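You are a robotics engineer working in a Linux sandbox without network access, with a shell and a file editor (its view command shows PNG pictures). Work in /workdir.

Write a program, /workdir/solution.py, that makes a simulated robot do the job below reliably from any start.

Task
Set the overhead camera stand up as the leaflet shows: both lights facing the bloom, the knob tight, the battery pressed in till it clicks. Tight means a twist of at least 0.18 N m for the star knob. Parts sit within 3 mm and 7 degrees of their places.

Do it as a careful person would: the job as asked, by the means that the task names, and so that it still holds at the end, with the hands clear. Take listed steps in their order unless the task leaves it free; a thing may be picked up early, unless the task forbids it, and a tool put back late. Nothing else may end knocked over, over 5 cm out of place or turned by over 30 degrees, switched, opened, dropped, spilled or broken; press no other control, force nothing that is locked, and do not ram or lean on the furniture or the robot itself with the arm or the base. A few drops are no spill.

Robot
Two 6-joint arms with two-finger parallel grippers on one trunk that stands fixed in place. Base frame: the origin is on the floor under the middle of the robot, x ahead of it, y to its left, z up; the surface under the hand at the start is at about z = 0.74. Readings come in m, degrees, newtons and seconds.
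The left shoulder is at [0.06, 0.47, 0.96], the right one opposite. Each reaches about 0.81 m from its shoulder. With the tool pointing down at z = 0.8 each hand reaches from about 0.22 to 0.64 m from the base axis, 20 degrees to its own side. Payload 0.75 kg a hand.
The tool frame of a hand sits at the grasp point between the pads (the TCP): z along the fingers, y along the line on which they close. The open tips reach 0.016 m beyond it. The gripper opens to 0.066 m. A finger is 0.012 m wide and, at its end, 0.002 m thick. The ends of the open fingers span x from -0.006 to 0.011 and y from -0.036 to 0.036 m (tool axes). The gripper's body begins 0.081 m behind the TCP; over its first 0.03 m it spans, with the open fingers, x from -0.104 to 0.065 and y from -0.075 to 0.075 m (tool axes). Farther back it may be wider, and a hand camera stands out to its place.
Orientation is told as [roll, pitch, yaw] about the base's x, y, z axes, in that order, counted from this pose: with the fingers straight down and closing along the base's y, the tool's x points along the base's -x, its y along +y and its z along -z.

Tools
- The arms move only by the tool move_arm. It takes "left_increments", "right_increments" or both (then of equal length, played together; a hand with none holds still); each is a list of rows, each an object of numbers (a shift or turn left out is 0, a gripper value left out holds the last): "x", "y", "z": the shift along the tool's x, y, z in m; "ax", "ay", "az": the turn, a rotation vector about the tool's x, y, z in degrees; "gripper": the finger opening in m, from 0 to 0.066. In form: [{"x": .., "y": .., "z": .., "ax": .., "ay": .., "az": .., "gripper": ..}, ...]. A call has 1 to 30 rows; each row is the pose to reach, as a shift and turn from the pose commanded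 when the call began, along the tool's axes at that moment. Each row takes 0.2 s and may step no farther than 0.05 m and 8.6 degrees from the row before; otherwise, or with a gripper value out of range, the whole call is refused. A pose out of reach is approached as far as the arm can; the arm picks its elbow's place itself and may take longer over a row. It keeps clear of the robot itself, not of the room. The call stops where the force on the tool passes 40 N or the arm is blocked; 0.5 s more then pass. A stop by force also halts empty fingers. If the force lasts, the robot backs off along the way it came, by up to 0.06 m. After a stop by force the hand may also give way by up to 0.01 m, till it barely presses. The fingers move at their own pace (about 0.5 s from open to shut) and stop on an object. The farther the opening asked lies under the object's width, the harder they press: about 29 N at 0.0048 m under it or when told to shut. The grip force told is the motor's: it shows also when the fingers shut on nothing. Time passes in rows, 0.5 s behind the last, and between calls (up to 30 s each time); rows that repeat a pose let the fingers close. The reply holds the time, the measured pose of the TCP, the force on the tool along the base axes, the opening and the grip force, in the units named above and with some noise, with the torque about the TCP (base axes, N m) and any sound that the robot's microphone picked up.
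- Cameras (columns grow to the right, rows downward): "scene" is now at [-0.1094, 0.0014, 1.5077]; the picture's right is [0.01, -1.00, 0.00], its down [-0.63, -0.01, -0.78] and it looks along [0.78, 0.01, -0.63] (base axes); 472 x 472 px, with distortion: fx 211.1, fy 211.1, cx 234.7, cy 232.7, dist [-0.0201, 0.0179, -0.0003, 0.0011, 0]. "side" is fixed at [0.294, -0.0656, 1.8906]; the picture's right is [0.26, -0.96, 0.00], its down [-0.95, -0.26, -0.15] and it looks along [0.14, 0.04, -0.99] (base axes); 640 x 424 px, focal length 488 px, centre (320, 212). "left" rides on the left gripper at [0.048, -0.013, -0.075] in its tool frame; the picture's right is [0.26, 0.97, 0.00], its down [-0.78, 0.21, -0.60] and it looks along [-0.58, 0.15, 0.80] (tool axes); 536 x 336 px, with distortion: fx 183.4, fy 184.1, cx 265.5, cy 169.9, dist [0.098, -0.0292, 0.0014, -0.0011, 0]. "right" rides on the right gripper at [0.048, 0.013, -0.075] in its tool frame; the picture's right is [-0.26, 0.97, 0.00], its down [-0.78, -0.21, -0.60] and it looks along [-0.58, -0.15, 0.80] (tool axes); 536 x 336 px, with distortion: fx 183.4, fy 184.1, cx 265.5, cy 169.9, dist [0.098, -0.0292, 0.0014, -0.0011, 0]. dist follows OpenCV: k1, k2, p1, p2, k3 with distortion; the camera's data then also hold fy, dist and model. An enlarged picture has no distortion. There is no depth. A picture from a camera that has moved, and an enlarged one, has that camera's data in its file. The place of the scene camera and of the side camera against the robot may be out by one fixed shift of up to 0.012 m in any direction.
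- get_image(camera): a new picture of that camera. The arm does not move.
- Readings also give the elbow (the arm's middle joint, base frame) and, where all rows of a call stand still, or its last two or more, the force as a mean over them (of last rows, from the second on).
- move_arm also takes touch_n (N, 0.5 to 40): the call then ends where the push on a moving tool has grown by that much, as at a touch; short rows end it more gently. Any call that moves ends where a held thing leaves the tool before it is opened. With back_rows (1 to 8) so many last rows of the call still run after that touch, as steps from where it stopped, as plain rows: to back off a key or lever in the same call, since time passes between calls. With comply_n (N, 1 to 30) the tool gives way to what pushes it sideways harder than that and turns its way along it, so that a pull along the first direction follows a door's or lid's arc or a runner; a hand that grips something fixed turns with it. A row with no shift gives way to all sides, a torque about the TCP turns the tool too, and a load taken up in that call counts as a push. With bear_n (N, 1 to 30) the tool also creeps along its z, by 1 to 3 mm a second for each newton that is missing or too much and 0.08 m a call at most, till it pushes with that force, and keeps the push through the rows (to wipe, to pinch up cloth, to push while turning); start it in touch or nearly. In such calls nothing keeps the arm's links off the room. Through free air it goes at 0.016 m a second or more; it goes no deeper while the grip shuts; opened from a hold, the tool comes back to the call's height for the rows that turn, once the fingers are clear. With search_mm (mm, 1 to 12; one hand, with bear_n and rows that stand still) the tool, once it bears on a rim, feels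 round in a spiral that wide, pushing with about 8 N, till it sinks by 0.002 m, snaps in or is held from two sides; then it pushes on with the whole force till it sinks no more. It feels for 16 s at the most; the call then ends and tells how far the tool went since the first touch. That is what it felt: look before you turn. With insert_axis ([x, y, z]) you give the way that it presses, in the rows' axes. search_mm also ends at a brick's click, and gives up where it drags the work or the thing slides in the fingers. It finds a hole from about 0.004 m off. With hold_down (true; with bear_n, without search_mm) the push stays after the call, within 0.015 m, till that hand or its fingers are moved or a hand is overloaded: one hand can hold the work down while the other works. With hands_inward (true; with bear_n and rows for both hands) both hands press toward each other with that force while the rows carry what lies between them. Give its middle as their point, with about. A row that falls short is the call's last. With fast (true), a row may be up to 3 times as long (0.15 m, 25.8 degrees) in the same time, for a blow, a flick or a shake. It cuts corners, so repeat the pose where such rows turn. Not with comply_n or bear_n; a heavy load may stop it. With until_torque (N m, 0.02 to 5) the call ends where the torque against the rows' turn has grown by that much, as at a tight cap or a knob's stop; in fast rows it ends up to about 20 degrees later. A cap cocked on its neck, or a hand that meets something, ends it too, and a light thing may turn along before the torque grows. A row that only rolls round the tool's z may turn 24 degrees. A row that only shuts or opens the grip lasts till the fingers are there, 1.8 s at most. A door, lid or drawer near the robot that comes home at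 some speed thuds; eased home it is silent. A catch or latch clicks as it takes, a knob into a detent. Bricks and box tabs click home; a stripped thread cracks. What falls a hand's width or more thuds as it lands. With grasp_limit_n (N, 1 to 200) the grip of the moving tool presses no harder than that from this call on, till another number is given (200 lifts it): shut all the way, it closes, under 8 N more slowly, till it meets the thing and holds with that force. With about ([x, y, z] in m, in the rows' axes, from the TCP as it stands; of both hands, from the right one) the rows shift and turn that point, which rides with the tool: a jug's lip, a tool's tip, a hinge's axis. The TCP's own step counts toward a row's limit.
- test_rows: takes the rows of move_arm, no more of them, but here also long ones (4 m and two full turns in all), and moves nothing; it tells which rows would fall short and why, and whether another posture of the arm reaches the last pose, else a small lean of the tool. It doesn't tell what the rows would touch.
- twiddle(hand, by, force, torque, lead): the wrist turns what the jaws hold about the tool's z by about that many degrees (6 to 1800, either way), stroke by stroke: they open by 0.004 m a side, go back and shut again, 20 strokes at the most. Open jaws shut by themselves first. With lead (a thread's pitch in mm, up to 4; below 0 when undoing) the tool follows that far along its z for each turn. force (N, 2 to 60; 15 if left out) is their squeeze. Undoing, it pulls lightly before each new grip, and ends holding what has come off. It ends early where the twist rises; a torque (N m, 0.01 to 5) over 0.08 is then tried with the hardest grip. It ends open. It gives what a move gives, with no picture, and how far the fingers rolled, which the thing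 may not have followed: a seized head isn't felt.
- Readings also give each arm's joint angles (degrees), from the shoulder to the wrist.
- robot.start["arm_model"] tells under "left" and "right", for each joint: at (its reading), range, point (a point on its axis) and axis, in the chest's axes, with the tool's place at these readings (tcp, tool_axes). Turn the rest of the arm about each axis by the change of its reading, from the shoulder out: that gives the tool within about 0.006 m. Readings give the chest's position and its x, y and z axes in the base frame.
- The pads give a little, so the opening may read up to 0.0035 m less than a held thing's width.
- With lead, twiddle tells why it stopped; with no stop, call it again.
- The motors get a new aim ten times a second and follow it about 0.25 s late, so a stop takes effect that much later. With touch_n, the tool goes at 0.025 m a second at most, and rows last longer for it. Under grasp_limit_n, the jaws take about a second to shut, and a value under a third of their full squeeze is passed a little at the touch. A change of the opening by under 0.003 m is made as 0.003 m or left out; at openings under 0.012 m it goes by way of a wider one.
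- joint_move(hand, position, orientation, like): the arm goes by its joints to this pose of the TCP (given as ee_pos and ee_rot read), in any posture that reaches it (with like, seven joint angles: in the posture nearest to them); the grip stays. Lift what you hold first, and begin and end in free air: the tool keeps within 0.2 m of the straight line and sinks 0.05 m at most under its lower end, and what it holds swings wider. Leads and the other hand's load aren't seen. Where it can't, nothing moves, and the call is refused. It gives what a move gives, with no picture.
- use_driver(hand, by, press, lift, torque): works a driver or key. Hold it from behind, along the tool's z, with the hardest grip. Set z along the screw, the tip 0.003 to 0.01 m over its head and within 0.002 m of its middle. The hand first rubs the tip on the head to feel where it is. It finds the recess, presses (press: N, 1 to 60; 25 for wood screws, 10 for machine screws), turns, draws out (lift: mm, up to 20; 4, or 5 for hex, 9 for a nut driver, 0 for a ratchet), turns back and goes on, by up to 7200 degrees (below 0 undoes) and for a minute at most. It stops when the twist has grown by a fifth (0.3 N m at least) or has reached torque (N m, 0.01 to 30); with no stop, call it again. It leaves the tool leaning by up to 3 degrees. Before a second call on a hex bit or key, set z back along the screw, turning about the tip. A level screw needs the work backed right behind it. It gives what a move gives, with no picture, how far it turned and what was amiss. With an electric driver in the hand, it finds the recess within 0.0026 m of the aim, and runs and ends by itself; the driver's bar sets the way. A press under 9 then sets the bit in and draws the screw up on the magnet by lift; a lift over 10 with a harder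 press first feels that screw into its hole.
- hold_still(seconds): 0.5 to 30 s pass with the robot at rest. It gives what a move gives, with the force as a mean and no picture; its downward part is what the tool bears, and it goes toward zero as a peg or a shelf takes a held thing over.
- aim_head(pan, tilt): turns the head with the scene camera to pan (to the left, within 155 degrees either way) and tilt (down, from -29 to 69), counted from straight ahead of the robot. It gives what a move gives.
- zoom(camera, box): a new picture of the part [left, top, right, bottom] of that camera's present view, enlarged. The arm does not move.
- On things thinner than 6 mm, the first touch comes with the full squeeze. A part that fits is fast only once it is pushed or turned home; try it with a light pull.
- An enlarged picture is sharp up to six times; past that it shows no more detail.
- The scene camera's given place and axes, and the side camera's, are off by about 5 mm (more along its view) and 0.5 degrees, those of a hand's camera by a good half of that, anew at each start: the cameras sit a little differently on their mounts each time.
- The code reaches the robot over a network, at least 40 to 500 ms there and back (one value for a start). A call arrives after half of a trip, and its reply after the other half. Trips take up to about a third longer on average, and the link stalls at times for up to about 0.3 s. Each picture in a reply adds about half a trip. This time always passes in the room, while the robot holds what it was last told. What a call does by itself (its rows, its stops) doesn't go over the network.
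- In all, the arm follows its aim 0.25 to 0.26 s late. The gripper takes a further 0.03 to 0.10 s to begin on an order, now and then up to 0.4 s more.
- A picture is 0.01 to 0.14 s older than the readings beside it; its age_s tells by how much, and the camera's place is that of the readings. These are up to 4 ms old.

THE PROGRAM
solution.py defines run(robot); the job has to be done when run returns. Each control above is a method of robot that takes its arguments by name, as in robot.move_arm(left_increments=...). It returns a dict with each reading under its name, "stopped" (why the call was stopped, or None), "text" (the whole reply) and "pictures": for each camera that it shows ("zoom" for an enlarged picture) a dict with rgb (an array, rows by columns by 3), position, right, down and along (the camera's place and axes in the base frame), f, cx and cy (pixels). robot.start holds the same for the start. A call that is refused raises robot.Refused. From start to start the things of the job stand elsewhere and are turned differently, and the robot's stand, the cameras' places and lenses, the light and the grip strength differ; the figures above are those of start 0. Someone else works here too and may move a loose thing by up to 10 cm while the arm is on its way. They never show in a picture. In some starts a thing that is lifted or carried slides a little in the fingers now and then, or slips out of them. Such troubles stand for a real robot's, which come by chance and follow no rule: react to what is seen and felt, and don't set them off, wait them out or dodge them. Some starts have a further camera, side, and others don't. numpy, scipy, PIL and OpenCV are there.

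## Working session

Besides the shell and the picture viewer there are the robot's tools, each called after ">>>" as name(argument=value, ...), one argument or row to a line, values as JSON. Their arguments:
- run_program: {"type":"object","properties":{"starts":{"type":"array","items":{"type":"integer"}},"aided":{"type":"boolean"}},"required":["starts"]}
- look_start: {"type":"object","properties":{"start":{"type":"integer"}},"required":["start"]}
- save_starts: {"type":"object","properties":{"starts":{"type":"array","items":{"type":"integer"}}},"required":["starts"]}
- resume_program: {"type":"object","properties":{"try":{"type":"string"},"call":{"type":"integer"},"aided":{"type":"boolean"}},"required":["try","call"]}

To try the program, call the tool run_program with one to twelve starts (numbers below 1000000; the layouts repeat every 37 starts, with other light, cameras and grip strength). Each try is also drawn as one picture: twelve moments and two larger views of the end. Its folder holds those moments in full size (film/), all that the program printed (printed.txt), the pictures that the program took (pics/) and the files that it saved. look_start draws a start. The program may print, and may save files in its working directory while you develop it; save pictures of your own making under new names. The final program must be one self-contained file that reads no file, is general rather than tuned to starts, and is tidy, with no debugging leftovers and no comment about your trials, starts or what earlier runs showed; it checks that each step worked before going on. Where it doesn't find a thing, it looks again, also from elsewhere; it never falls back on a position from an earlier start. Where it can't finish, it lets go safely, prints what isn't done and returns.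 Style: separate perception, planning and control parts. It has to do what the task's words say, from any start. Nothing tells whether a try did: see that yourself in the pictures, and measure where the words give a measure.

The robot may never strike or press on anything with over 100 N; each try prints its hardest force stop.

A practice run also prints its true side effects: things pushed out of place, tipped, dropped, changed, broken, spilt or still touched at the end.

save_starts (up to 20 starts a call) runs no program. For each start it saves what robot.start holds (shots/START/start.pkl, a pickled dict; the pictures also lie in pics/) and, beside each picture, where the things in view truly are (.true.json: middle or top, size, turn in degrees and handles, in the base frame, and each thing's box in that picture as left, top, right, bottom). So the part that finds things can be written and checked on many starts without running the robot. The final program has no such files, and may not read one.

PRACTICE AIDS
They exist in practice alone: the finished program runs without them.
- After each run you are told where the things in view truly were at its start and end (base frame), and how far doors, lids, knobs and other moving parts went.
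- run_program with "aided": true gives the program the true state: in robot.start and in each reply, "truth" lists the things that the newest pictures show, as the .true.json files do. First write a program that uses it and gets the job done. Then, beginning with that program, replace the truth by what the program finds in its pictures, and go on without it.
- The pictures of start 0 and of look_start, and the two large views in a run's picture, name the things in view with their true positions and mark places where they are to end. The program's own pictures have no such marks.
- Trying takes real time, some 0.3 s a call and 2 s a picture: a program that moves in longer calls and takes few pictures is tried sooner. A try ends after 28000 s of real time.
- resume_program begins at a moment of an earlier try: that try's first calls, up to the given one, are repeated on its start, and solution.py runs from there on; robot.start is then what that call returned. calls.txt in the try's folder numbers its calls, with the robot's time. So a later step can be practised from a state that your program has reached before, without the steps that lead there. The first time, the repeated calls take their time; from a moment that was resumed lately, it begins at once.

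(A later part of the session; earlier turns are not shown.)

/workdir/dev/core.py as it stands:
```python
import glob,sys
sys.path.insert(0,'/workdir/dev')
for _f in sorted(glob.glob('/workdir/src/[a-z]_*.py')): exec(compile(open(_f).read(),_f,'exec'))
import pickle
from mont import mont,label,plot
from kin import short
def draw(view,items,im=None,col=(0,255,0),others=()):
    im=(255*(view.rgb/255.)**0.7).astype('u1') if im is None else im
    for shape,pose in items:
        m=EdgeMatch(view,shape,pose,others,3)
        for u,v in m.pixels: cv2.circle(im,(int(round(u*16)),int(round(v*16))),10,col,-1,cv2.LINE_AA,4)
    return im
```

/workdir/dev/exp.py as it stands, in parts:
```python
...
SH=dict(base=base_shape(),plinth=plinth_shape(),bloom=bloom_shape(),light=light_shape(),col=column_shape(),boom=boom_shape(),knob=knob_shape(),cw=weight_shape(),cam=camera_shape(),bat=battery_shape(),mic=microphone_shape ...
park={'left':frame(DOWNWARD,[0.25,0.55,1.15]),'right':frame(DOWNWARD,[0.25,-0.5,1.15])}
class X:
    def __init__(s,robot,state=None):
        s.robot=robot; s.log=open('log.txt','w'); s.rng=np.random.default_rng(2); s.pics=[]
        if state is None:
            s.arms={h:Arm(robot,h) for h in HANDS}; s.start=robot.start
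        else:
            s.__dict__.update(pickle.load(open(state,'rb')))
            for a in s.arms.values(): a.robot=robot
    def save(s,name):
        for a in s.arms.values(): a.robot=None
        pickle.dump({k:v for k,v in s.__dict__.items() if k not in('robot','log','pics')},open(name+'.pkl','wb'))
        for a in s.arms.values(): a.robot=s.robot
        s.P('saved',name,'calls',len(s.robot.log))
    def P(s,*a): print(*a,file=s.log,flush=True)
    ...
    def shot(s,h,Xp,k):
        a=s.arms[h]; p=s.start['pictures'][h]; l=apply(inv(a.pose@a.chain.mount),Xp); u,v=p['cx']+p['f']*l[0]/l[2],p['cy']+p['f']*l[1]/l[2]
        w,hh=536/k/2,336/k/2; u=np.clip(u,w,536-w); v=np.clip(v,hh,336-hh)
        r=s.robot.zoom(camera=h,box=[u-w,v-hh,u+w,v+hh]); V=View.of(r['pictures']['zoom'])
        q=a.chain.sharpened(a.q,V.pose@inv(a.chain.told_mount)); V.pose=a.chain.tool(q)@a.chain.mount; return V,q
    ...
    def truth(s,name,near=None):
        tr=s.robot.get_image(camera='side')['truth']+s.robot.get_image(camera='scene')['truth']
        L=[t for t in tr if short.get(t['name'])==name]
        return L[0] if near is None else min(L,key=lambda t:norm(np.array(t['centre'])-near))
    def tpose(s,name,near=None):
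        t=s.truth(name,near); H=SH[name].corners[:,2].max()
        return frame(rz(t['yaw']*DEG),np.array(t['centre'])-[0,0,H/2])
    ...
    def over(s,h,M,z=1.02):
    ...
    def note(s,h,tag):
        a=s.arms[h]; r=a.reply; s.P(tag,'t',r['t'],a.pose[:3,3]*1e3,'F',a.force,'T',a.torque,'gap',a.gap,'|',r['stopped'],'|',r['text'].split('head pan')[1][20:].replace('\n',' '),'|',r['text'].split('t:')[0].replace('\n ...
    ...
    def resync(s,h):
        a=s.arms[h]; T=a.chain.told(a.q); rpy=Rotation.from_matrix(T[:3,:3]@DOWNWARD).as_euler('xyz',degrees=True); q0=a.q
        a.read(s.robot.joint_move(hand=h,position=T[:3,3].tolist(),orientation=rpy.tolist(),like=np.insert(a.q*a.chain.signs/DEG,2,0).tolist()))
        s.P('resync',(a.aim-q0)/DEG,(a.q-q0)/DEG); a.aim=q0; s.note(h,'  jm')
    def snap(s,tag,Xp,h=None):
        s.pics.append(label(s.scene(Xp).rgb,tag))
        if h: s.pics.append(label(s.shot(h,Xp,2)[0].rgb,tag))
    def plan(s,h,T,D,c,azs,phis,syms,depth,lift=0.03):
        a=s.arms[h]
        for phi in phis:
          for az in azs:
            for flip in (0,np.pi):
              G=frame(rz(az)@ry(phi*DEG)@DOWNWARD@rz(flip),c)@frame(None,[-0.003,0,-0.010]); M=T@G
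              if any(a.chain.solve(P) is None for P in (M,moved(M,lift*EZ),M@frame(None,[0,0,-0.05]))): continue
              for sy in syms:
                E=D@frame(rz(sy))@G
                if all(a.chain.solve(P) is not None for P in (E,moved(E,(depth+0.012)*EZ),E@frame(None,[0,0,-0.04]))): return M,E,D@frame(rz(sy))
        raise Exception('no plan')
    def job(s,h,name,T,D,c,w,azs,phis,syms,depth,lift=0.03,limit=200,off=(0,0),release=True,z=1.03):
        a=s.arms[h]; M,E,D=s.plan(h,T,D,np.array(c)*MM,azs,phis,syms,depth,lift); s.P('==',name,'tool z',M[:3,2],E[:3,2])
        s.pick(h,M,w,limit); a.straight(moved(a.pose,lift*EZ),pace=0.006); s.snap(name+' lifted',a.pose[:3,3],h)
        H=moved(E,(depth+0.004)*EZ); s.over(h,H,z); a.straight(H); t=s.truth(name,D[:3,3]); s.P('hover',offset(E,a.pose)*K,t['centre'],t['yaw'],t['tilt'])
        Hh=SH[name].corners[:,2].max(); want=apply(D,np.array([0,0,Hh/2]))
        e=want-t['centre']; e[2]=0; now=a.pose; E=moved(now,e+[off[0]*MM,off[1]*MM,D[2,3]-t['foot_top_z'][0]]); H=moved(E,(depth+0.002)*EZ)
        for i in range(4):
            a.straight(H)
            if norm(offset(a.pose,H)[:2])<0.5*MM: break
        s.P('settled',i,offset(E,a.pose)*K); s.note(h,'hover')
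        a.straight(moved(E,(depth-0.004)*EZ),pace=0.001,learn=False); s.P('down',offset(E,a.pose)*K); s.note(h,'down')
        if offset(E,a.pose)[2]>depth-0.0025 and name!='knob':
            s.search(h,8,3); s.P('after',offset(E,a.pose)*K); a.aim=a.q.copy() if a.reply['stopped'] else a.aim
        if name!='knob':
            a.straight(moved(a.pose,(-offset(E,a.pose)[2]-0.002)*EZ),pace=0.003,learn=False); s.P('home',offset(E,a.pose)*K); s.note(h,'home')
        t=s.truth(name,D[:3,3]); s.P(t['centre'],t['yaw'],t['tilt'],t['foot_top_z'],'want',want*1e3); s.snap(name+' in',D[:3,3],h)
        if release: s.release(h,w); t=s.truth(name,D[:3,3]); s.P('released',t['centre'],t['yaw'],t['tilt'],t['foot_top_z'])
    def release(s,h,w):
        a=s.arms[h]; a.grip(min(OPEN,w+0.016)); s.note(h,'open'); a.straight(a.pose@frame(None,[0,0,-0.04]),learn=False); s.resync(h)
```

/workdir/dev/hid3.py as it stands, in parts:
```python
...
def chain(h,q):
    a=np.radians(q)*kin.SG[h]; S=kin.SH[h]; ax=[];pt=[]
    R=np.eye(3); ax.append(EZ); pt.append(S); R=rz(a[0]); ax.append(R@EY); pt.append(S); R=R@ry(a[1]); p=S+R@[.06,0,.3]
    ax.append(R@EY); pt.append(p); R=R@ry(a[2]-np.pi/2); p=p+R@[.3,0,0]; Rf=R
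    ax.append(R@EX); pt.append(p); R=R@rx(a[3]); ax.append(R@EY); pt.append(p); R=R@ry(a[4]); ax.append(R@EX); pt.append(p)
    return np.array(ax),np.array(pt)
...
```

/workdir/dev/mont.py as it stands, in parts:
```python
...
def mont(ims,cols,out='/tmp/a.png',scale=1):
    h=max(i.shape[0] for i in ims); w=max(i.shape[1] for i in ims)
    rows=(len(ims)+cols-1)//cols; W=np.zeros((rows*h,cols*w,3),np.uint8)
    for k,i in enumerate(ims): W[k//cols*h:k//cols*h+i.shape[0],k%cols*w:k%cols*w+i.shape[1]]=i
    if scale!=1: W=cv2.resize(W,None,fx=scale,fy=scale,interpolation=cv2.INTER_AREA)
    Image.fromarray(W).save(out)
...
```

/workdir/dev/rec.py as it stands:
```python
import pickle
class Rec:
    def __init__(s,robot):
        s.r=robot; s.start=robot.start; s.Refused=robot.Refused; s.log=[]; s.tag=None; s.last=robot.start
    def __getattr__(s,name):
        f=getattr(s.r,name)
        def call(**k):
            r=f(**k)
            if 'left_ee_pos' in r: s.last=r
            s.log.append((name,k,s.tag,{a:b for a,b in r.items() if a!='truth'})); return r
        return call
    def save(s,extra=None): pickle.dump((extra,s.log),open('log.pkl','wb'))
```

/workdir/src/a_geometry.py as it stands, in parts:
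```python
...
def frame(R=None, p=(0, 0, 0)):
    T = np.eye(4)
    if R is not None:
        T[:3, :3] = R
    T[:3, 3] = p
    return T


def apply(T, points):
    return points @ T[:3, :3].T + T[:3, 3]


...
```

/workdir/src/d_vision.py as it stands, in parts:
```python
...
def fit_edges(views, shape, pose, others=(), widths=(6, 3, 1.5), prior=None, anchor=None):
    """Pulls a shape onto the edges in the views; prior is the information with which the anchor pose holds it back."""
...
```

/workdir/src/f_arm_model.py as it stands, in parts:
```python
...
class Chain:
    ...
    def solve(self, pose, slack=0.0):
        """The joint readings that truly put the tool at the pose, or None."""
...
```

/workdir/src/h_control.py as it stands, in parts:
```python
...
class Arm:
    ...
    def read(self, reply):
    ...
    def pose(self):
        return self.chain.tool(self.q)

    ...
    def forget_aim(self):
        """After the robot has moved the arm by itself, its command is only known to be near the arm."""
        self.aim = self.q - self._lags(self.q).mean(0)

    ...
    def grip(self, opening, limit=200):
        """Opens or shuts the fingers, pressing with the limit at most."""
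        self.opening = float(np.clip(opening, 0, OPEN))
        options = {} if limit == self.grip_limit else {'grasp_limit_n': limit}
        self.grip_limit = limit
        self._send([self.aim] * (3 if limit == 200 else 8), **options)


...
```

>>> resume_program(
  try="012_start9",
  call=85,
  aided=true,
)

```text
start 9: the program ran to its end; ended at 449 s after 167 calls; force stops 0; side effects: none; picture: runs/013_start9/film.png
truly, at the start (base frame, m): camera stand base middle [0.409, 0.078, 0.762], turned 176.0 degrees; turntable plinth middle [0.311, 0.321, 0.768], turned -88.0 degrees; sample bloom middle [0.307, 0.406, 0.769], turned -88.0 degrees; mini panel light middle [0.505, -0.169, 0.791], turned -88.0 degrees; mini panel light middle [0.44, -0.415, 0.748], turned 143.0 degrees; square column middle [0.489, 0.363, 0.845], turned -88.0 degrees; boom arm middle [0.402, 0.48, 0.772], turned -88.0 degrees; counterweight middle [0.441, 0.295, 0.768], turned -40.0 degrees; cube camera middle [0.334, -0.414, 0.763], turned 174.0 degrees; microphone middle [0.389, -0.124, 0.769], turned -89.0 degrees; star knob middle [0.409, 0.541, 0.753], turned 109.0 degrees; camera battery middle [0.494, -0.333, 0.765], turned 39.0 degrees; stand parts board middle [0.407, 0.4, 0.764], turned -88.0 degrees; camera gear board middle [0.437, -0.232, 0.753], turned -88.0 degrees
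truly, at the end (base frame, m): camera stand base middle [0.363, 0.111, 0.762], turned 172.0 degrees; turntable plinth middle [0.369, 0.151, 0.76], turned 171.0 degrees; sample bloom middle [0.369, 0.151, 0.781], turned 159.0 degrees; mini panel light middle [0.505, -0.169, 0.791], turned -88.0 degrees; mini panel light middle [0.44, -0.415, 0.748], turned 143.0 degrees; square column middle [0.354, 0.048, 0.837], turned -98.0 degrees; boom arm middle [0.358, 0.077, 0.912], turned 172.0 degrees; counterweight middle [0.441, 0.294, 0.768], turned -40.0 degrees; cube camera middle [0.334, -0.414, 0.763], turned 174.0 degrees; microphone middle [0.389, -0.124, 0.769], turned -89.0 degrees; star knob middle [0.349, 0.035, 0.929], turned 159.0 degrees; camera battery middle [0.494, -0.333, 0.765], turned 39.0 degrees; camera gear board middle [0.437, -0.232, 0.753], turned -88.0 degrees; stand parts board middle [0.408, 0.399, 0.764], turned -88.0 degrees
```

```bash
cd /workdir && cat runs/013_start9/log.txt | cut -c1-330 | grep -v '^resync\|  jm'; tail -3 runs/013_start9/calls.txt
```

```text
== plinth tool z [ 0.  0. -1.] [ 0.  0. -1.]
pick err [ 1.25 -0.4   0.21 -0.08 -0.29 -0.07]
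gap 0.0552 33.2
hover [-0.51  0.31  9.02  0.37  0.09 -0.18] [0.366, 0.152, 0.768] 172.0 0
settled 0 [ 0.14 -0.39  9.84 -0.01  0.22 -0.05]
hover t 222.7 [367.79 147.56 780.86] F [-4.2  4.9  0.9] T [ 0.1   0.01 -0.02] gap 0.0552 | None |  | 
down [ 0.05  0.17  1.38 -0.2  -0.09 -0.07]
down t 225.1 [367.7  148.12 772.4 ] F [ 1.  -1.2  2.4] T [0.12 0.18 0.02] gap 0.0552 | None |  | 
home [ 0.38 -0.09  0.69 -0.3  -0.19  0.15]
home t 226.3 [368.03 147.86 771.71] F [-0.1  0.3 10.7] T [0.29 0.14 0.07] gap 0.0552 | None |  | 
[0.369, 0.15, 0.76] 172.0 0 [0.75, 0.77] want [368.57 149.61 759.5 ]
open t 228.2 [367.62 148.26 768.9 ] F [ 2.4 -1.6  3. ] T [0.17 0.19 0.03] gap 0.0659 | None |  | 
released [0.369, 0.15, 0.76] 172.0 0 [0.75, 0.77]
== bloom tool z [ 0.  0. -1.] [ 0.  0. -1.]
pick err [ 1.02 -0.36  0.69 -0.07 -0.38  0.16]
gap 0.044 8.2
hover [-0.47 -0.17 15.07  0.3   0.12 -0.35] [0.367, 0.151, 0.795] 173.0 0
settled 0 [-0.33  0.29 13.82 -0.01  0.01 -0.01]
hover t 259.3 [366.36 148.76 813.89] F [-7.   6.6  1. ] T [-0.09 -0.15 -0.03] gap 0.044 | None |  | 
down [0.05 0.73 8.86 0.03 0.08 0.03]
down t 261.3 [366.74 149.2  808.93] F [-1.5  1.4  3. ] T [0.11 0.06 0.02] gap 0.044 | None |  | 
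home [ 0.82 -0.25  0.31  0.04 -0.05 -0.01]
home t 262.9 [367.51 148.22 800.38] F [0.7 0.  6.7] T [0.15 0.18 0.06] gap 0.044 | None |  | 
[0.369, 0.15, 0.781] 173.0 0 [0.757, 0.806] want [368.57 149.61 780.5 ]
open t 264.8 [367.26 148.9  799.22] F [ 1.2 -2.8  2.8] T [0.18 0.09 0.  ] gap 0.064 | None |  | 
released [0.369, 0.15, 0.781] 173.0 0 [0.757, 0.806]
== col tool z [ 0.03 -0.82 -0.57] [-0.11 -0.81 -0.57]
pick err [ 0.49  0.46  0.62  0.13 -0.19 -0.  ]
gap 0.0193 33.0
hover [-1.15  0.08 36.84  0.08  0.25 -0.09] [0.354, 0.046, 0.874] -98.0 1
settled 0 [-0.12 -0.13 37.61 -0.08 -0.03 -0.03]
hover t 292.3 [353.54  51.63 864.64] F [-4.8  4.8  0.8] T [-0.01  0.01 -0.03] gap 0.0193 | None |  | 
down [-0.04 -0.89 34.07 -0.3  -0.1  -0.1 ]
down t 294.5 [353.62  50.87 861.1 ] F [0.2 1.7 4.5] T [-0.02  0.01 -0.11] gap 0.0193 | None |  | 
search t 313.7 [353.23  52.72 826.76] F [ 0.  -0.7 10.8] T [ 0.01  0.32 -0.26] gap 0.0193 | None |  | 
after [-0.43  0.96 -0.27 -1.38 -0.1   0.77]
home [-0.01  0.56 -0.34 -1.49 -0.1   0.67]
home t 314.7 [353.65  52.31 826.69] F [-6.8  3.6 19.4] T [0.12 0.07 0.12] gap 0.0193 | None |  | 
[0.354, 0.047, 0.837] -98.0 0 [0.75, 0.925] want [353.95  45.63 837.  ]
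open t 316.4 [350.7   56.7  812.33] F [-4.7  2.9 11.6] T [ 0.9  -0.07  0.19] gap 0.0363 | None |  | 
released [0.354, 0.046, 0.837] -98.0 0 [0.75, 0.925]
[[-0.14  0.99  0.    0.35]
 [-0.99 -0.14  0.    0.05]
 [ 0.    0.    1.    0.75]
 [ 0.    0.    0.    1.  ]]
== boom tool z [ 0.  0. -1.] [ 0.  0. -1.]
pick err [ 0.46 -0.26 -1.22  0.04 -0.19  0.  ]
gap 0.0475 33.7
hover [ 0.42 -0.84 16.76 -0.01 -0.1  -0.42] [0.358, 0.075, 0.928] 172.0 0
settled 3 [-0.13 -0.15 13.52  0.    0.   -0.1 ]
hover t 353.8 [355.35  51.91 931.28] F [ 5.9 -7.3 -2.2] T [0.15 0.17 0.02] gap 0.0475 | None |  | 
down [ 0.2  -0.22  8.5   0.1  -0.11 -0.15]
down t 356.0 [355.68  51.84 926.26] F [ 1.1 -1.9  3. ] T [0.18 0.15 0.03] gap 0.0475 | None |  | 
search t 373.6 [356.33  53.09 919.11] F [-5.6  8.5  4.8] T [-0.18 -0.05  0.03] gap 0.0475 | None |  | 
after [ 0.85  1.02  1.35 -0.41 -0.25 -1.72]
home [ 1.07  0.31  1.27 -0.48 -0.21 -1.12]
home t 374.8 [356.55  52.38 919.03] F [-5.6  7.  15.9] T [0.19 0.39 0.02] gap 0.0475 | None |  | 
[0.36, 0.074, 0.914] 171.0 1 [0.898, 0.929] want [357.78  72.86 913.  ]
open t 376.7 [356.79  53.81 901.31] F [ 0.7 -1.   3.6] T [ 0.13  0.13 -0.01] gap 0.0644 | None |  | 
released [0.358, 0.077, 0.912] 172.0 5 [0.889, 0.935]
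saved s3 calls 129
== knob tool z [ 0.  0. -1.] [ 0.  0. -1.]
pick err [-2.75 -1.12 -1.95  0.02 -0.07  0.26]
gap 0.0305 32.6
hover [-0.25  0.66 15.72  0.3   0.36  0.13] [0.354, 0.047, 0.938] 172.0 1
settled 3 [-1.35  0.17 14.48  0.21 -0.01 -0.03]
hover t 422.5 [349.34  45.51 959.2 ] F [  6.5 -10.6   0.7] T [-0.13 -0.19  0.03] gap 0.0305 | None |  | 
down [ 0.1  -0.82 12.73 -0.31 -0.15  0.01]
down t 424.5 [350.79  44.52 957.45] F [-2.1  3.2  6. ] T [0.12 0.03 0.05] gap 0.0305 | None |  | 
[0.354, 0.045, 0.938] 172.0 1 [0.924, 0.952] want [353.95  45.63 924.5 ]
saved s4 calls 155
twiddle t 443.4 [349.55  41.69 968.  ] F [-1.9  1.9  0.1] T [-0.09 -0.06 -0.02] gap 0.0 | the grip shut on nothing | fingers rolled: 0.0 strokes: 0 stopped: the grip shut on nothing | 
t: 443.4
left_ee_pos: [0.3514, 0.0401, 0.9656]
left_ee_rot: [-2.7, 1.8, 146.9]
left_force: [-1.9, 1.9, 0.1]
left_mean force: [-0.75, 1.27, -0.43]
left_torque: [-0.09, -0.06, -0.02]
left_finger_gap: 0.0
left_grip_force: 26.2
left_joint angles: [57.1, 34.1, 0.0, 57.8, -3.2, 87.5, -155.9]
left_elbow: [0.1781, 0.2869, 1.175]
right_ee_pos: [0.2457, -0.4875, 1.1513]
right_ee_rot: [7.0, -1.2, 1.3]
right_force: [0.0, -0.1, -0.8]
right_mean force: [-0.08, 0.19, 0.03]
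right_torque: [-0.03, -0.02, 0.0]
right_finger_gap: 0.0659
right_grip_force: 0.2
right_joint angles: [-12.9, -29.5, 0.0, 100.2, 7.5, 109.
{'name': 'star knob', 'centre': [0.349, 0.035, 0.929], 'size': [0.032, 0.032, 0.027], 'yaw': 159.0, 'tilt': 69, 'foot_top_z': [0.905, 0.952]}
twiddle t 445.8 [349.45  41.69 967.9 ] F [-0.3  1.1 -0.9] T [-0.08 -0.04 -0.02] gap 0.0 | the jaws are shut, and hold nothing | fingers rolled: 0.0 strokes: 0 stopped: the jaws are shut, and hold nothing | 
t: 445.8
left_ee_pos: [0.3513, 0.0401, 0.9655]
left_ee_rot: [-2.7, 1.8, 146.9]
left_force: [-0.3, 1.1, -0.9]
left_mean force: [-0.81, 1.07, 0.08]
left_torque: [-0.08, -0.04, -0.02]
left_finger_gap: 0.0
left_grip_force: 25.8
left_joint angles: [57.1, 34.1, 0.0, 57.8, -3.2, 87.5, -155.9]
left_elbow: [0.1781, 0.2869, 1.175]
right_ee_pos: [0.2457, -0.4875, 1.1513]
right_ee_rot: [7.0, -1.2, 1.3]
right_force: [-0.5, -0.1, 0.8]
right_mean force: [0.08, 0.0, 0.07]
right_torque: [-0.01, 0.01, 0.0]
right_finger_gap: 0.0659
right_grip_force: 0.1
right_joint angles: [-12.9, -29.5, 0.0, 100.2, 7.5, 109.8, 
{'name': 'star knob', 'centre': [0.349, 0.035, 0.929], 'size': [0.032, 0.032, 0.027], 'yaw': 159.0, 'tilt': 69, 'foot_top_z': [0.905, 0.952]}
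twiddle t 448.4 [349.45  41.69 967.81] F [-1.2  2.1  0.3] T [-0.08 -0.04  0.03] gap 0.0 | the jaws are shut, and hold nothing | fingers rolled: 0.0 strokes: 0 stopped: the jaws are shut, and hold nothing | 
t: 448.4
left_ee_pos: [0.3513, 0.0401, 0.9654]
left_ee_rot: [-2.7, 1.7, 146.9]
left_force: [-1.2, 2.1, 0.3]
left_mean force: [-0.53, 0.93, -0.07]
left_torque: [-0.08, -0.04, 0.03]
left_finger_gap: 0.0
left_grip_force: 25.4
left_joint angles: [57.1, 34.1, 0.0, 57.8, -3.2, 87.6, -155.9]
left_elbow: [0.1781, 0.2869, 1.175]
right_ee_pos: [0.2457, -0.4874, 1.1513]
right_ee_rot: [7.0, -1.2, 1.3]
right_force: [0.6, 0.1, -0.3]
right_mean force: [0.2, 0.13, 0.16]
right_torque: [0.02, 0.01, -0.02]
right_finger_gap: 0.0659
right_grip_force: 0.0
right_joint angles: [-12.9, -29.5, 0.0, 100.2, 7.5, 109.8, -
{'name': 'star knob', 'centre': [0.349, 0.035, 0.929], 'size': [0.032, 0.032, 0.027], 'yaw': 159.0, 'tilt': 69, 'foot_top_z': [0.905, 0.952]}
250 448.4 s get_image
251 448.6 s get_image
252 448.7 s zoom
```

View /workdir/runs/013_start9/m.png

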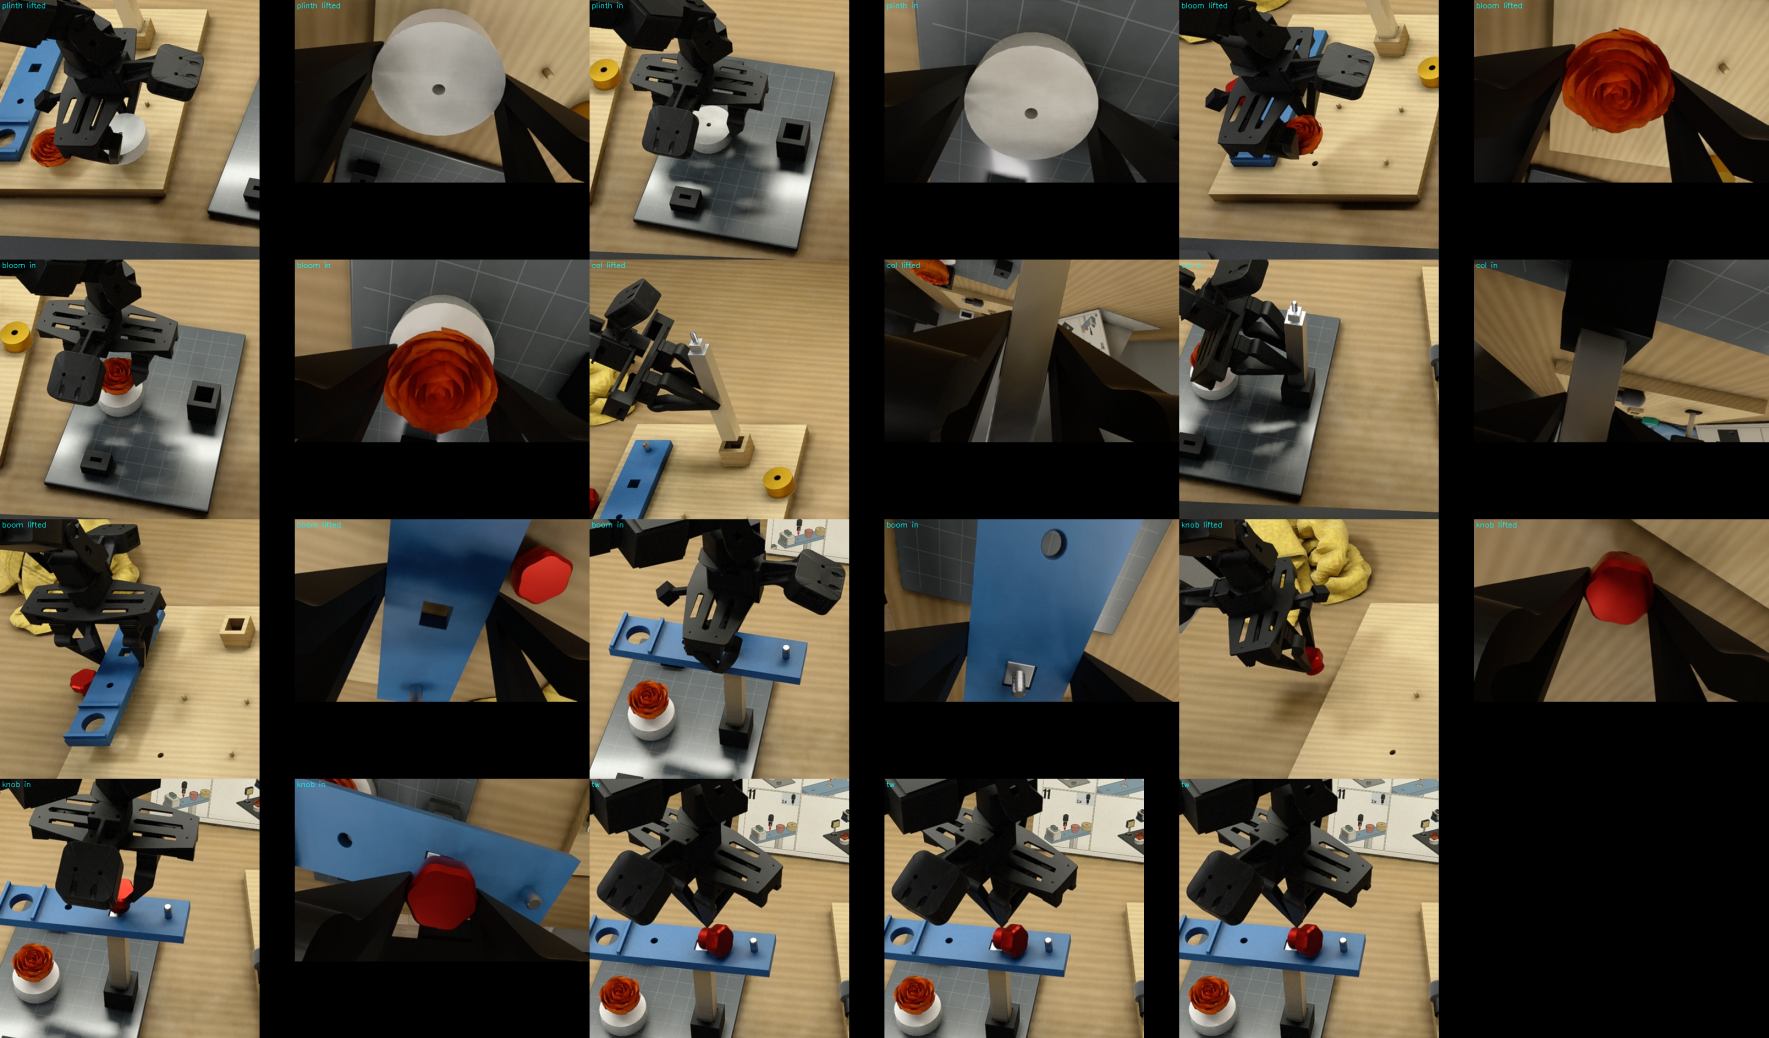

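```bash
cd /workdir && python3 - <<'E'
import pickle
o,log=pickle.load(open('runs/013_start9/log.pkl','rb'))
for n,k,t,r in log:
    if 'search_mm' in k: print(repr(r['text'][:60]),'...',repr(r['text'][-330:]),[a for a in r if not a.startswith(('left','right'))])
E
python3 - <<'E'
s=open('/workdir/dev/exp.py').read()
s=s.replace("if all(a.chain.solve(P) is not None for P in (E,moved","if (s.want is None or (a.chain.solve(E) is not None and s.want(a.chain.solve(E)))) and all(a.chain.solve(P) is not None for P in (E,moved")
s=s.replace("@frame(None,[-0.003,0,-0.010]); M=T@G","@frame(None,s.pinch); M=T@G").replace("class X:\n","class X:\n    want=None; pinch=[-0.003,0,-0.010]\n")
s=s.replace("a.grip(min(OPEN,w+0.016)); s.note","s.resync(h); a.grip(min(OPEN,w+0.016)); s.note").replace("learn=False); s.resync(h)\n","learn=False)\n")
s+='''
    def look(s,h,name,t):
        a=s.arms[h]; c=np.array(t['centre']); S=SH[name]; Vs=[]
        for yaw in (0,1.2,-1.2):
            for tl in (0,-0.3,0.3,-0.6,0.6):
                R=rz(yaw)@ry(tl)@DOWNWARD; M=frame(R,c-R@np.array([-0.01,0,0.13]))
                if a.chain.solve(M) is not None: s.over(h,M,0.95); Vs.append(s.shot(h,c,3)[0]); break
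        best=[]
        for R0 in (np.eye(3),rx(np.pi/2),rx(-np.pi/2),ry(np.pi/2),ry(-np.pi/2)):
            for k in range(4):
                R=rz(t['yaw']*DEG+k*np.pi/2)@R0; best.append(fit_edges(Vs,S,frame(R,c-R@S.middle),widths=(10,6,3,1.5)))
        f=max(best,key=lambda f:f.support); s.pics+=[draw(V,[(S,f.pose)]) for V in Vs[:2]]; s.P('look',name,f.support,apply(f.pose,S.middle)-c); return f.pose
'''
open('/workdir/dev/exp.py','w').write(s)
E
cat > solution.py <<'E'
import sys; sys.path.insert(0,'/workdir/dev')
from exp import *
def run(robot):
    robot=Rec(robot); out={}; x=X(robot,'/workdir/runs/013_start9/s3.pkl')
    try: go(x,out)
    finally:
        robot.save(out)
        if x.pics: mont(x.pics,6,'m.png',0.55)
def go(x,out):
    L,Rr=x.arms['left'],x.arms['right']; B=x.tpose('base'); Q=np.arange(4)*np.pi/2; A=np.arange(12)*np.pi/6
    at=lambda *p: B@frame(None,np.array(p)*MM)
    Db=at(0,65-27.5,160); on=lambda *p: Db@frame(None,np.array(p)*MM)
    x.want=lambda q:q[5]<-125*DEG; x.pinch=[0,0,-0.010]
    x.job('left','knob',x.tpose('knob'),on(0,27.5,12),(0,0,21),0.03,np.arange(6)*np.pi/3,(0,),A,0.013,release=False)
    x.want=None; x.pinch=X.pinch
    for k in range(3):
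        L.read(x.robot.move_arm(left_increments=[{'az':15*(i+1)} for i in range(6)],bear_n=5)); x.note('left','turn'); x.P(L.q/DEG,x.truth('knob'))
    x.snap('turned',L.pose[:3,3],'left')
    for i in range(6):
        L.read(x.robot.twiddle(hand='left',by=540,force=15,torque=0.25,lead=1.0)); x.note('left','twiddle'); x.P(L.q/DEG,x.truth('knob'),x.truth('boom')['tilt'])
        if L.reply['stopped']: break
    x.snap('tw',L.pose[:3,3]); L.opening=L.gap; L.forget_aim(); x.release('left',0.04); x.over('left',park['left'],1.1); x.save('s4')
    x.job('left','cw',x.tpose('cw'),on(0,83.5,12),(0,0,12),0.036,A,(0,15),A,0.016)
    x.over('left',park['left'],1.1); x.save('s5')
    T=x.look('right','cam',x.truth('cam'))
    x.job('right','cam',T,on(0,-77.5,-2),(0,0,36),0.036,[0],(0,15,-15,30,-30,45,-45,60,-60),[0,np.pi],0.014)
    x.over('right',park['right'],1.1); x.save('s6')
    T=x.look('right','bat',x.truth('bat')); x.P(T)
E
```

```text
't: 313.7\nleft_ee_pos: [0.3381, 0.0485, 0.8182]\nleft_ee_rot: ' ... "2, 7.5, 109.8, -11.9]\nright_elbow: [-0.034, -0.448, 1.25]\nleft joints allow a turn about the tool's z of: [40.0, -300.0]\nthe left tool went since the first touch: [-0.001, 0.0017, -0.0012]\nchest position: [-0.0001, -0.0001, 0.9599]\nchest axes: [[1.0, 0.0, 0.0002], [0.0, 1.0, 0.0], [-0.0002, 0.0, 1.0]]\nhead pan, tilt: [3.0, 46.1]" ['stopped', 'text', 't', 'the left tool went since the first touch', 'chest position', 'chest axes', 'head pan, tilt', 'pictures']
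't: 373.6\nleft_ee_pos: [0.3582, 0.0513, 0.9169]\nleft_ee_rot: ' ... ", 7.5, 109.8, -11.9]\nright_elbow: [-0.034, -0.448, 1.25]\nleft joints allow a turn about the tool's z of: [130.0, -220.0]\nthe left tool went since the first touch: [0.0003, 0.0021, -0.0001]\nchest position: [-0.0001, -0.0001, 0.9599]\nchest axes: [[1.0, 0.0, 0.0001], [0.0, 1.0, 0.0], [-0.0001, 0.0, 1.0]]\nhead pan, tilt: [3.0, 46.1]" ['stopped', 'text', 't', 'the left tool went since the first touch', 'chest position', 'chest axes', 'head pan, tilt', 'pictures']
```

>>> resume_program(
  try="013_start9",
  call=214,
  aided=true,
)

```text
start 9: the program crashed; ended at 564 s after 95 calls; force stops 0; side effects: none; picture: runs/014_start9/film.png
truly, at the start (base frame, m): camera stand base middle [0.409, 0.078, 0.762], turned 176.0 degrees; turntable plinth middle [0.311, 0.321, 0.768], turned -88.0 degrees; sample bloom middle [0.307, 0.406, 0.769], turned -88.0 degrees; mini panel light middle [0.505, -0.169, 0.791], turned -88.0 degrees; mini panel light middle [0.44, -0.415, 0.748], turned 143.0 degrees; square column middle [0.489, 0.363, 0.845], turned -88.0 degrees; boom arm middle [0.402, 0.48, 0.772], turned -88.0 degrees; counterweight middle [0.441, 0.295, 0.768], turned -40.0 degrees; cube camera middle [0.334, -0.414, 0.763], turned 174.0 degrees; microphone middle [0.389, -0.124, 0.769], turned -89.0 degrees; star knob middle [0.409, 0.541, 0.753], turned 109.0 degrees; camera battery middle [0.494, -0.333, 0.765], turned 39.0 degrees; stand parts board middle [0.407, 0.4, 0.764], turned -88.0 degrees; camera gear board middle [0.437, -0.232, 0.753], turned -88.0 degrees
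truly, at the end (base frame, m): camera stand base middle [0.363, 0.111, 0.762], turned 172.0 degrees; turntable plinth middle [0.368, 0.151, 0.76], turned 171.0 degrees; sample bloom middle [0.368, 0.151, 0.781], turned 159.0 degrees; mini panel light middle [0.505, -0.169, 0.791], turned -88.0 degrees; mini panel light middle [0.44, -0.415, 0.748], turned 143.0 degrees; square column middle [0.353, 0.045, 0.837], turned -98.0 degrees; boom arm middle [0.357, 0.07, 0.917], turned 172.0 degrees; counterweight middle [0.344, -0.013, 0.918], turned 167.0 degrees; cube camera middle [0.334, -0.414, 0.763], turned 174.0 degrees; microphone middle [0.389, -0.124, 0.769], turned -89.0 degrees; star knob middle [0.353, 0.044, 0.931], turned 173.0 degrees; camera battery middle [0.494, -0.333, 0.765], turned 39.0 degrees; camera gear board middle [0.437, -0.232, 0.753], turned -88.0 degrees; blue linen napkin middle [0.577, -0.51, 0.76], its own corners [[0.564, -0.512, 0.741], [0.505, -0.566, 0.741], [0.594, -0.542, 0.787], [0.693, -0.487, 0.741]], 16% lying open
Traceback (most recent call last):
  File "solution.py", line 5, in run
    try: go(x,out)
         ~~^^^^^^^
  File "solution.py", line 26, in go
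    x.job('right','cam',T,on(0,-77.5,-2),(0,0,36),0.036,[0],(0,15,-15,30,-30,45,-45,60,-60),[0,np.pi],0.014)
    ~~~~~^^^^^^^^^^^^^^^^^^^^^^^^^^^^^^^^^^^^^^^^^^^^^^^^^^^^^^^^^^^^^^^^^^^^^^^^^^^^^^^^^^^^^^^^^^^^^^^^^^^
  File "/workdir/dev/exp.py", line 98, in job
    a=s.arms[h]; M,E,D=s.plan(h,T,D,np.array(c)*MM,azs,phis,syms,depth,lift); s.P('==',name,'tool z',M[:3,2],E[:3,2])
                       ~~~~~~^^^^^^^^^^^^^^^^^^^^^^^^^^^^^^^^^^^^^^^^^^^^^^^
  File "/workdir/dev/exp.py", line 96, in plan
    raise Exception('no plan')
Exception: no plan
```

```bash
cd /workdir && cat runs/014_start9/log.txt | cut -c1-300 | sed "s/'name': //; s/'size': [^]]*], //"; python3 - <<'E'
import pickle
o,log=pickle.load(open('runs/014_start9/log.pkl','rb'))
for n,k,t,r in log:
    if 'bear_n' in k or n=='twiddle': print([l for l in r['text'].split('\n') if not l.startswith(('right','chest','head','left_'))])
E
```

```text
== knob tool z [ 0.  0. -1.] [ 0.  0. -1.]
pick err [-3.26 -0.8  -1.35 -0.06 -0.12  0.16]
gap 0.0305 33.2
hover [-0.09  0.09 17.29  0.05 -0.   -0.03] [0.354, 0.048, 0.941] 95.0 1
settled 0 [ 0.38 -0.21 16.6  -0.24 -0.18 -0.01]
hover t 412.1 [354.2   45.15 960.89] F [-2.9  4.4  0.7] T [0.07 0.06 0.  ] gap 0.0298 | None |  | 
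down [-0.11 -0.88 13.01 -0.35 -0.18 -0.06]
down t 414.5 [353.71  44.47 957.31] F [ 0.7 -2.   9.1] T [-0.04  0.03 -0.01] gap 0.0298 | None |  | 
[0.353, 0.046, 0.938] 95.0 0 [0.925, 0.952] want [353.95  46.63 925.  ]
turn t 416.8 [352.59  45.25 952.39] F [-0.3  0.7  1.9] T [0.02 0.03 0.  ] gap 0.0298 | None |  | 
[-56.96  34.76  59.53   4.16  86.16 -48.53] {'star knob', 'centre': [0.353, 0.047, 0.933], 'yaw': 6.0, 'tilt': 1, 'foot_top_z': [0.919, 0.947]}
turn t 418.8 [353.4   45.66 950.4 ] F [-3.5  5.9  0.3] T [-0.16 -0.14  0.  ] gap 0.0297 | None |  | 
[-56.85  34.54  60.3    4.12  85.28  41.48] {'star knob', 'centre': [0.353, 0.047, 0.931], 'yaw': -84.0, 'tilt': 0, 'foot_top_z': [0.918, 0.945]}
turn t 420.9 [353.62  44.8  950.02] F [-2.5  3.3  1.4] T [-0.42 -0.17  0.04] gap 0.0298 | None |  | 
[-56.84  34.38  60.66   4.    84.65 131.14] {'star knob', 'centre': [0.353, 0.046, 0.931], 'yaw': -173.0, 'tilt': 0, 'foot_top_z': [0.917, 0.945]}
twiddle t 467.4 [355.71  45.99 963.9 ] F [ 2.8 -4.7  2.5] T [-0.09 -0.01  0.  ] gap 0.0 | the grip shut on nothing | fingers rolled: 0.0 strokes: 0 stopped: the grip shut on nothing | 
[-56.44  34.56  57.68   3.67  87.84 114.37] {'star knob', 'centre': [0.354, 0.05, 0.931], 'yaw': 173.0, 'tilt': 1, 'foot_top_z': [0.917, 0.945]} 5
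resync [-0.09 -1.54 -0.5   0.02  0.13 -0.22] [0.01 0.   0.03 0.04 0.06 0.  ]
  jm t 468.8 [355.7   46.39 963.69] F [-2.1  2.8  4. ] T [-0.12 -0.04  0.01] gap 0.0 | None |  | 
open t 470.4 [355.81  46.58 959.79] F [-1.7  2.9  1. ] T [-0.11 -0.02  0.02] gap 0.0556 | None |  | 
saved s4 calls 48
== cw tool z [ 0.  0. -1.] [ 0.  0. -1.]
pick err [-0.03 -0.18  0.79 -0.18  0.11  0.09]
gap 0.0364 33.0
hover [ 1.03  0.55 25.25 -0.46 -0.17 -0.22] [0.347, -0.007, 0.946] 172.0 1
settled 1 [ 0.37  0.02 18.82  0.11  0.09  0.14]
hover t 507.8 [343.75  -9.65 953.07] F [ 5.8 -9.9 -2. ] T [0.14 0.14 0.01] gap 0.0364 | None |  | 
down [ 0.65 -0.36 17.32 -0.21 -0.06  0.19]
down t 509.9 [344.03 -10.04 951.57] F [  8.3 -16.1   1.3] T [ 0.18  0.1  -0.01] gap 0.0364 | None |  | 
search t 528.8 [349.34 -16.25 929.36] F [-14.9  18.    8.6] T [ 0.24 -0.02  0.14] gap 0.0365 | None |  | 
after [ 5.97 -6.57 -4.89 -1.93 -1.63  0.36]
home [ 6.38 -6.7  -4.68 -1.64 -1.48  0.03]
home t 529.8 [349.76 -16.37 929.57] F [-15.   17.9   6. ] T [ 0.08 -0.04  0.06] gap 0.0365 | None |  | 
[0.353, -0.015, 0.919] 171.0 2 [0.908, 0.93] want [346.16  -8.82 921.5 ]
resync [ 0.   -2.25 -0.56  0.05 -0.04 -0.26] [ 0.04  0.03 -0.08 -0.04  0.3   0.24]
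  jm t 531.1 [349.54 -15.58 929.68] F [-3.3  3.6  9.8] T [ 0.09 -0.05 -0.07] gap 0.0367 | None |  | 
open t 532.5 [347.77 -17.31 930.22] F [-7.2 10.4  3. ] T [-0.08 -0.08  0.06] gap 0.0514 | None |  | 
released [0.344, -0.013, 0.918] 167.0 5 [0.906, 0.929]
saved s5 calls 82
look cam 0.7636851341646053 [ 0. -0. -0.]
['t: 416.8', "left joints allow a turn about the tool's z of: [220.0, -120.0]"]
['t: 418.8', "left joints allow a turn about the tool's z of: [130.0, -210.0]"]
['t: 420.9', "left joints allow a turn about the tool's z of: [40.0, -300.0]"]
['t: 467.4', 'fingers rolled: 0.0', 'strokes: 0', 'stopped: the grip shut on nothing']
['t: 528.8', "left joints allow a turn about the tool's z of: [40.0, -300.0]", 'the left tool went since the first touch: [0.0042, -0.0051, -0.0038]']
```

View /workdir/runs/014_start9/m.png

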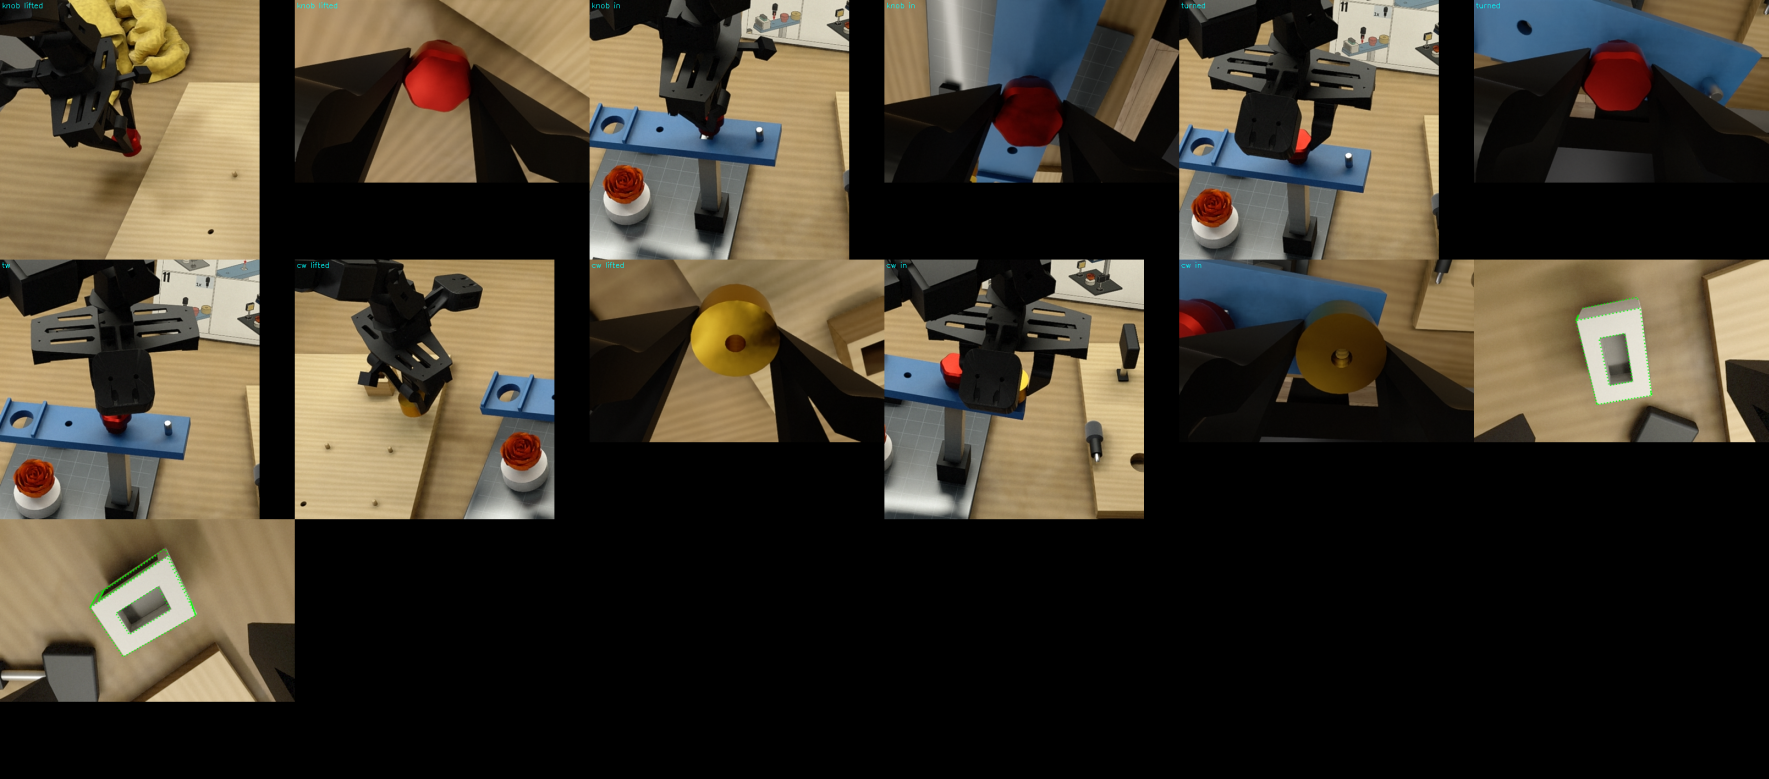

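```bash
cd /workdir && grep -n twiddle runs/014_start9/calls.txt; cat > solution.py <<'E'
import sys; sys.path.insert(0,'/workdir/dev')
from exp import *
def run(robot):
    robot=Rec(robot); out={}; x=X(robot,'/workdir/runs/013_start9/s3.pkl')
    try: go(x,out)
    finally:
        robot.save(out)
        if x.pics: mont(x.pics,6,'m.png',0.55)
def go(x,out):
    L,Rr=x.arms['left'],x.arms['right']; L.read(x.robot.start); L.opening=0; x.resync('left')
    def roll(deg,step,**k):
        n=int(np.ceil(abs(deg)/step)); rows=[{'az':deg*(i+1)/n,'gripper':L.opening} for i in range(n)]
        L.read(x.robot.move_arm(left_increments=rows,**k))
        if L.reply['stopped']: L.aim=L.q.copy()
        else: L.aim=L.aim+deg*DEG*np.eye(6)[5]
    def tr(): t=x.truth('knob'); return t['centre'],t['yaw'],t['tilt'],t['foot_top_z'],x.truth('boom')['tilt']
    for i in range(8):
        L.grip(0.046); roll(-60*int((L.q[5]/DEG+170)/60),23); L.grip(0,12); x.note('left','shut')
        roll(300,15,until_torque=0.12); x.note('left','turn'); x.P(L.q[5]/DEG,tr())
        if L.reply['stopped']: break
    L.grip(0,200)
    for i in range(14):
        roll(1.5,0.5); x.note('left','more'); x.P('  ',L.q[5]/DEG,(L.aim[5]-L.q[5])/DEG,tr())
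        if abs(L.torque[2])>0.45: break
    x.snap('tw',L.pose[:3,3],'left'); x.release('left',0.04); x.over('left',park['left'],1.1); x.save('s4'); x.P(x.robot.get_image(camera='side')['truth'][-3:])
E
```

```text
250:250 467.4 s twiddle
```

>>> resume_program(
  try="014_start9",
  call=245,
  aided=true,
)

```text
start 9: the program ran to its end; ended at 552 s after 122 calls; force stops 0; side effects: none; picture: runs/015_start9/film.png
truly, at the start (base frame, m): camera stand base middle [0.409, 0.078, 0.762], turned 176.0 degrees; turntable plinth middle [0.311, 0.321, 0.768], turned -88.0 degrees; sample bloom middle [0.307, 0.406, 0.769], turned -88.0 degrees; mini panel light middle [0.505, -0.169, 0.791], turned -88.0 degrees; mini panel light middle [0.44, -0.415, 0.748], turned 143.0 degrees; square column middle [0.489, 0.363, 0.845], turned -88.0 degrees; boom arm middle [0.402, 0.48, 0.772], turned -88.0 degrees; counterweight middle [0.441, 0.295, 0.768], turned -40.0 degrees; cube camera middle [0.334, -0.414, 0.763], turned 174.0 degrees; microphone middle [0.389, -0.124, 0.769], turned -89.0 degrees; star knob middle [0.409, 0.541, 0.753], turned 109.0 degrees; camera battery middle [0.494, -0.333, 0.765], turned 39.0 degrees; stand parts board middle [0.407, 0.4, 0.764], turned -88.0 degrees; camera gear board middle [0.437, -0.232, 0.753], turned -88.0 degrees
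truly, at the end (base frame, m): camera stand base middle [0.363, 0.111, 0.762], turned 172.0 degrees; turntable plinth middle [0.369, 0.151, 0.76], turned 171.0 degrees; sample bloom middle [0.369, 0.151, 0.781], turned 159.0 degrees; mini panel light middle [0.505, -0.169, 0.791], turned -88.0 degrees; mini panel light middle [0.44, -0.415, 0.748], turned 143.0 degrees; square column middle [0.353, 0.047, 0.837], turned -100.0 degrees; boom arm middle [0.358, 0.074, 0.914], turned 170.0 degrees; counterweight middle [0.441, 0.294, 0.768], turned -40.0 degrees; cube camera middle [0.334, -0.414, 0.763], turned 174.0 degrees; microphone middle [0.389, -0.124, 0.769], turned -89.0 degrees; star knob middle [0.353, 0.047, 0.925], turned -55.0 degrees; camera battery middle [0.494, -0.333, 0.765], turned 39.0 degrees
```

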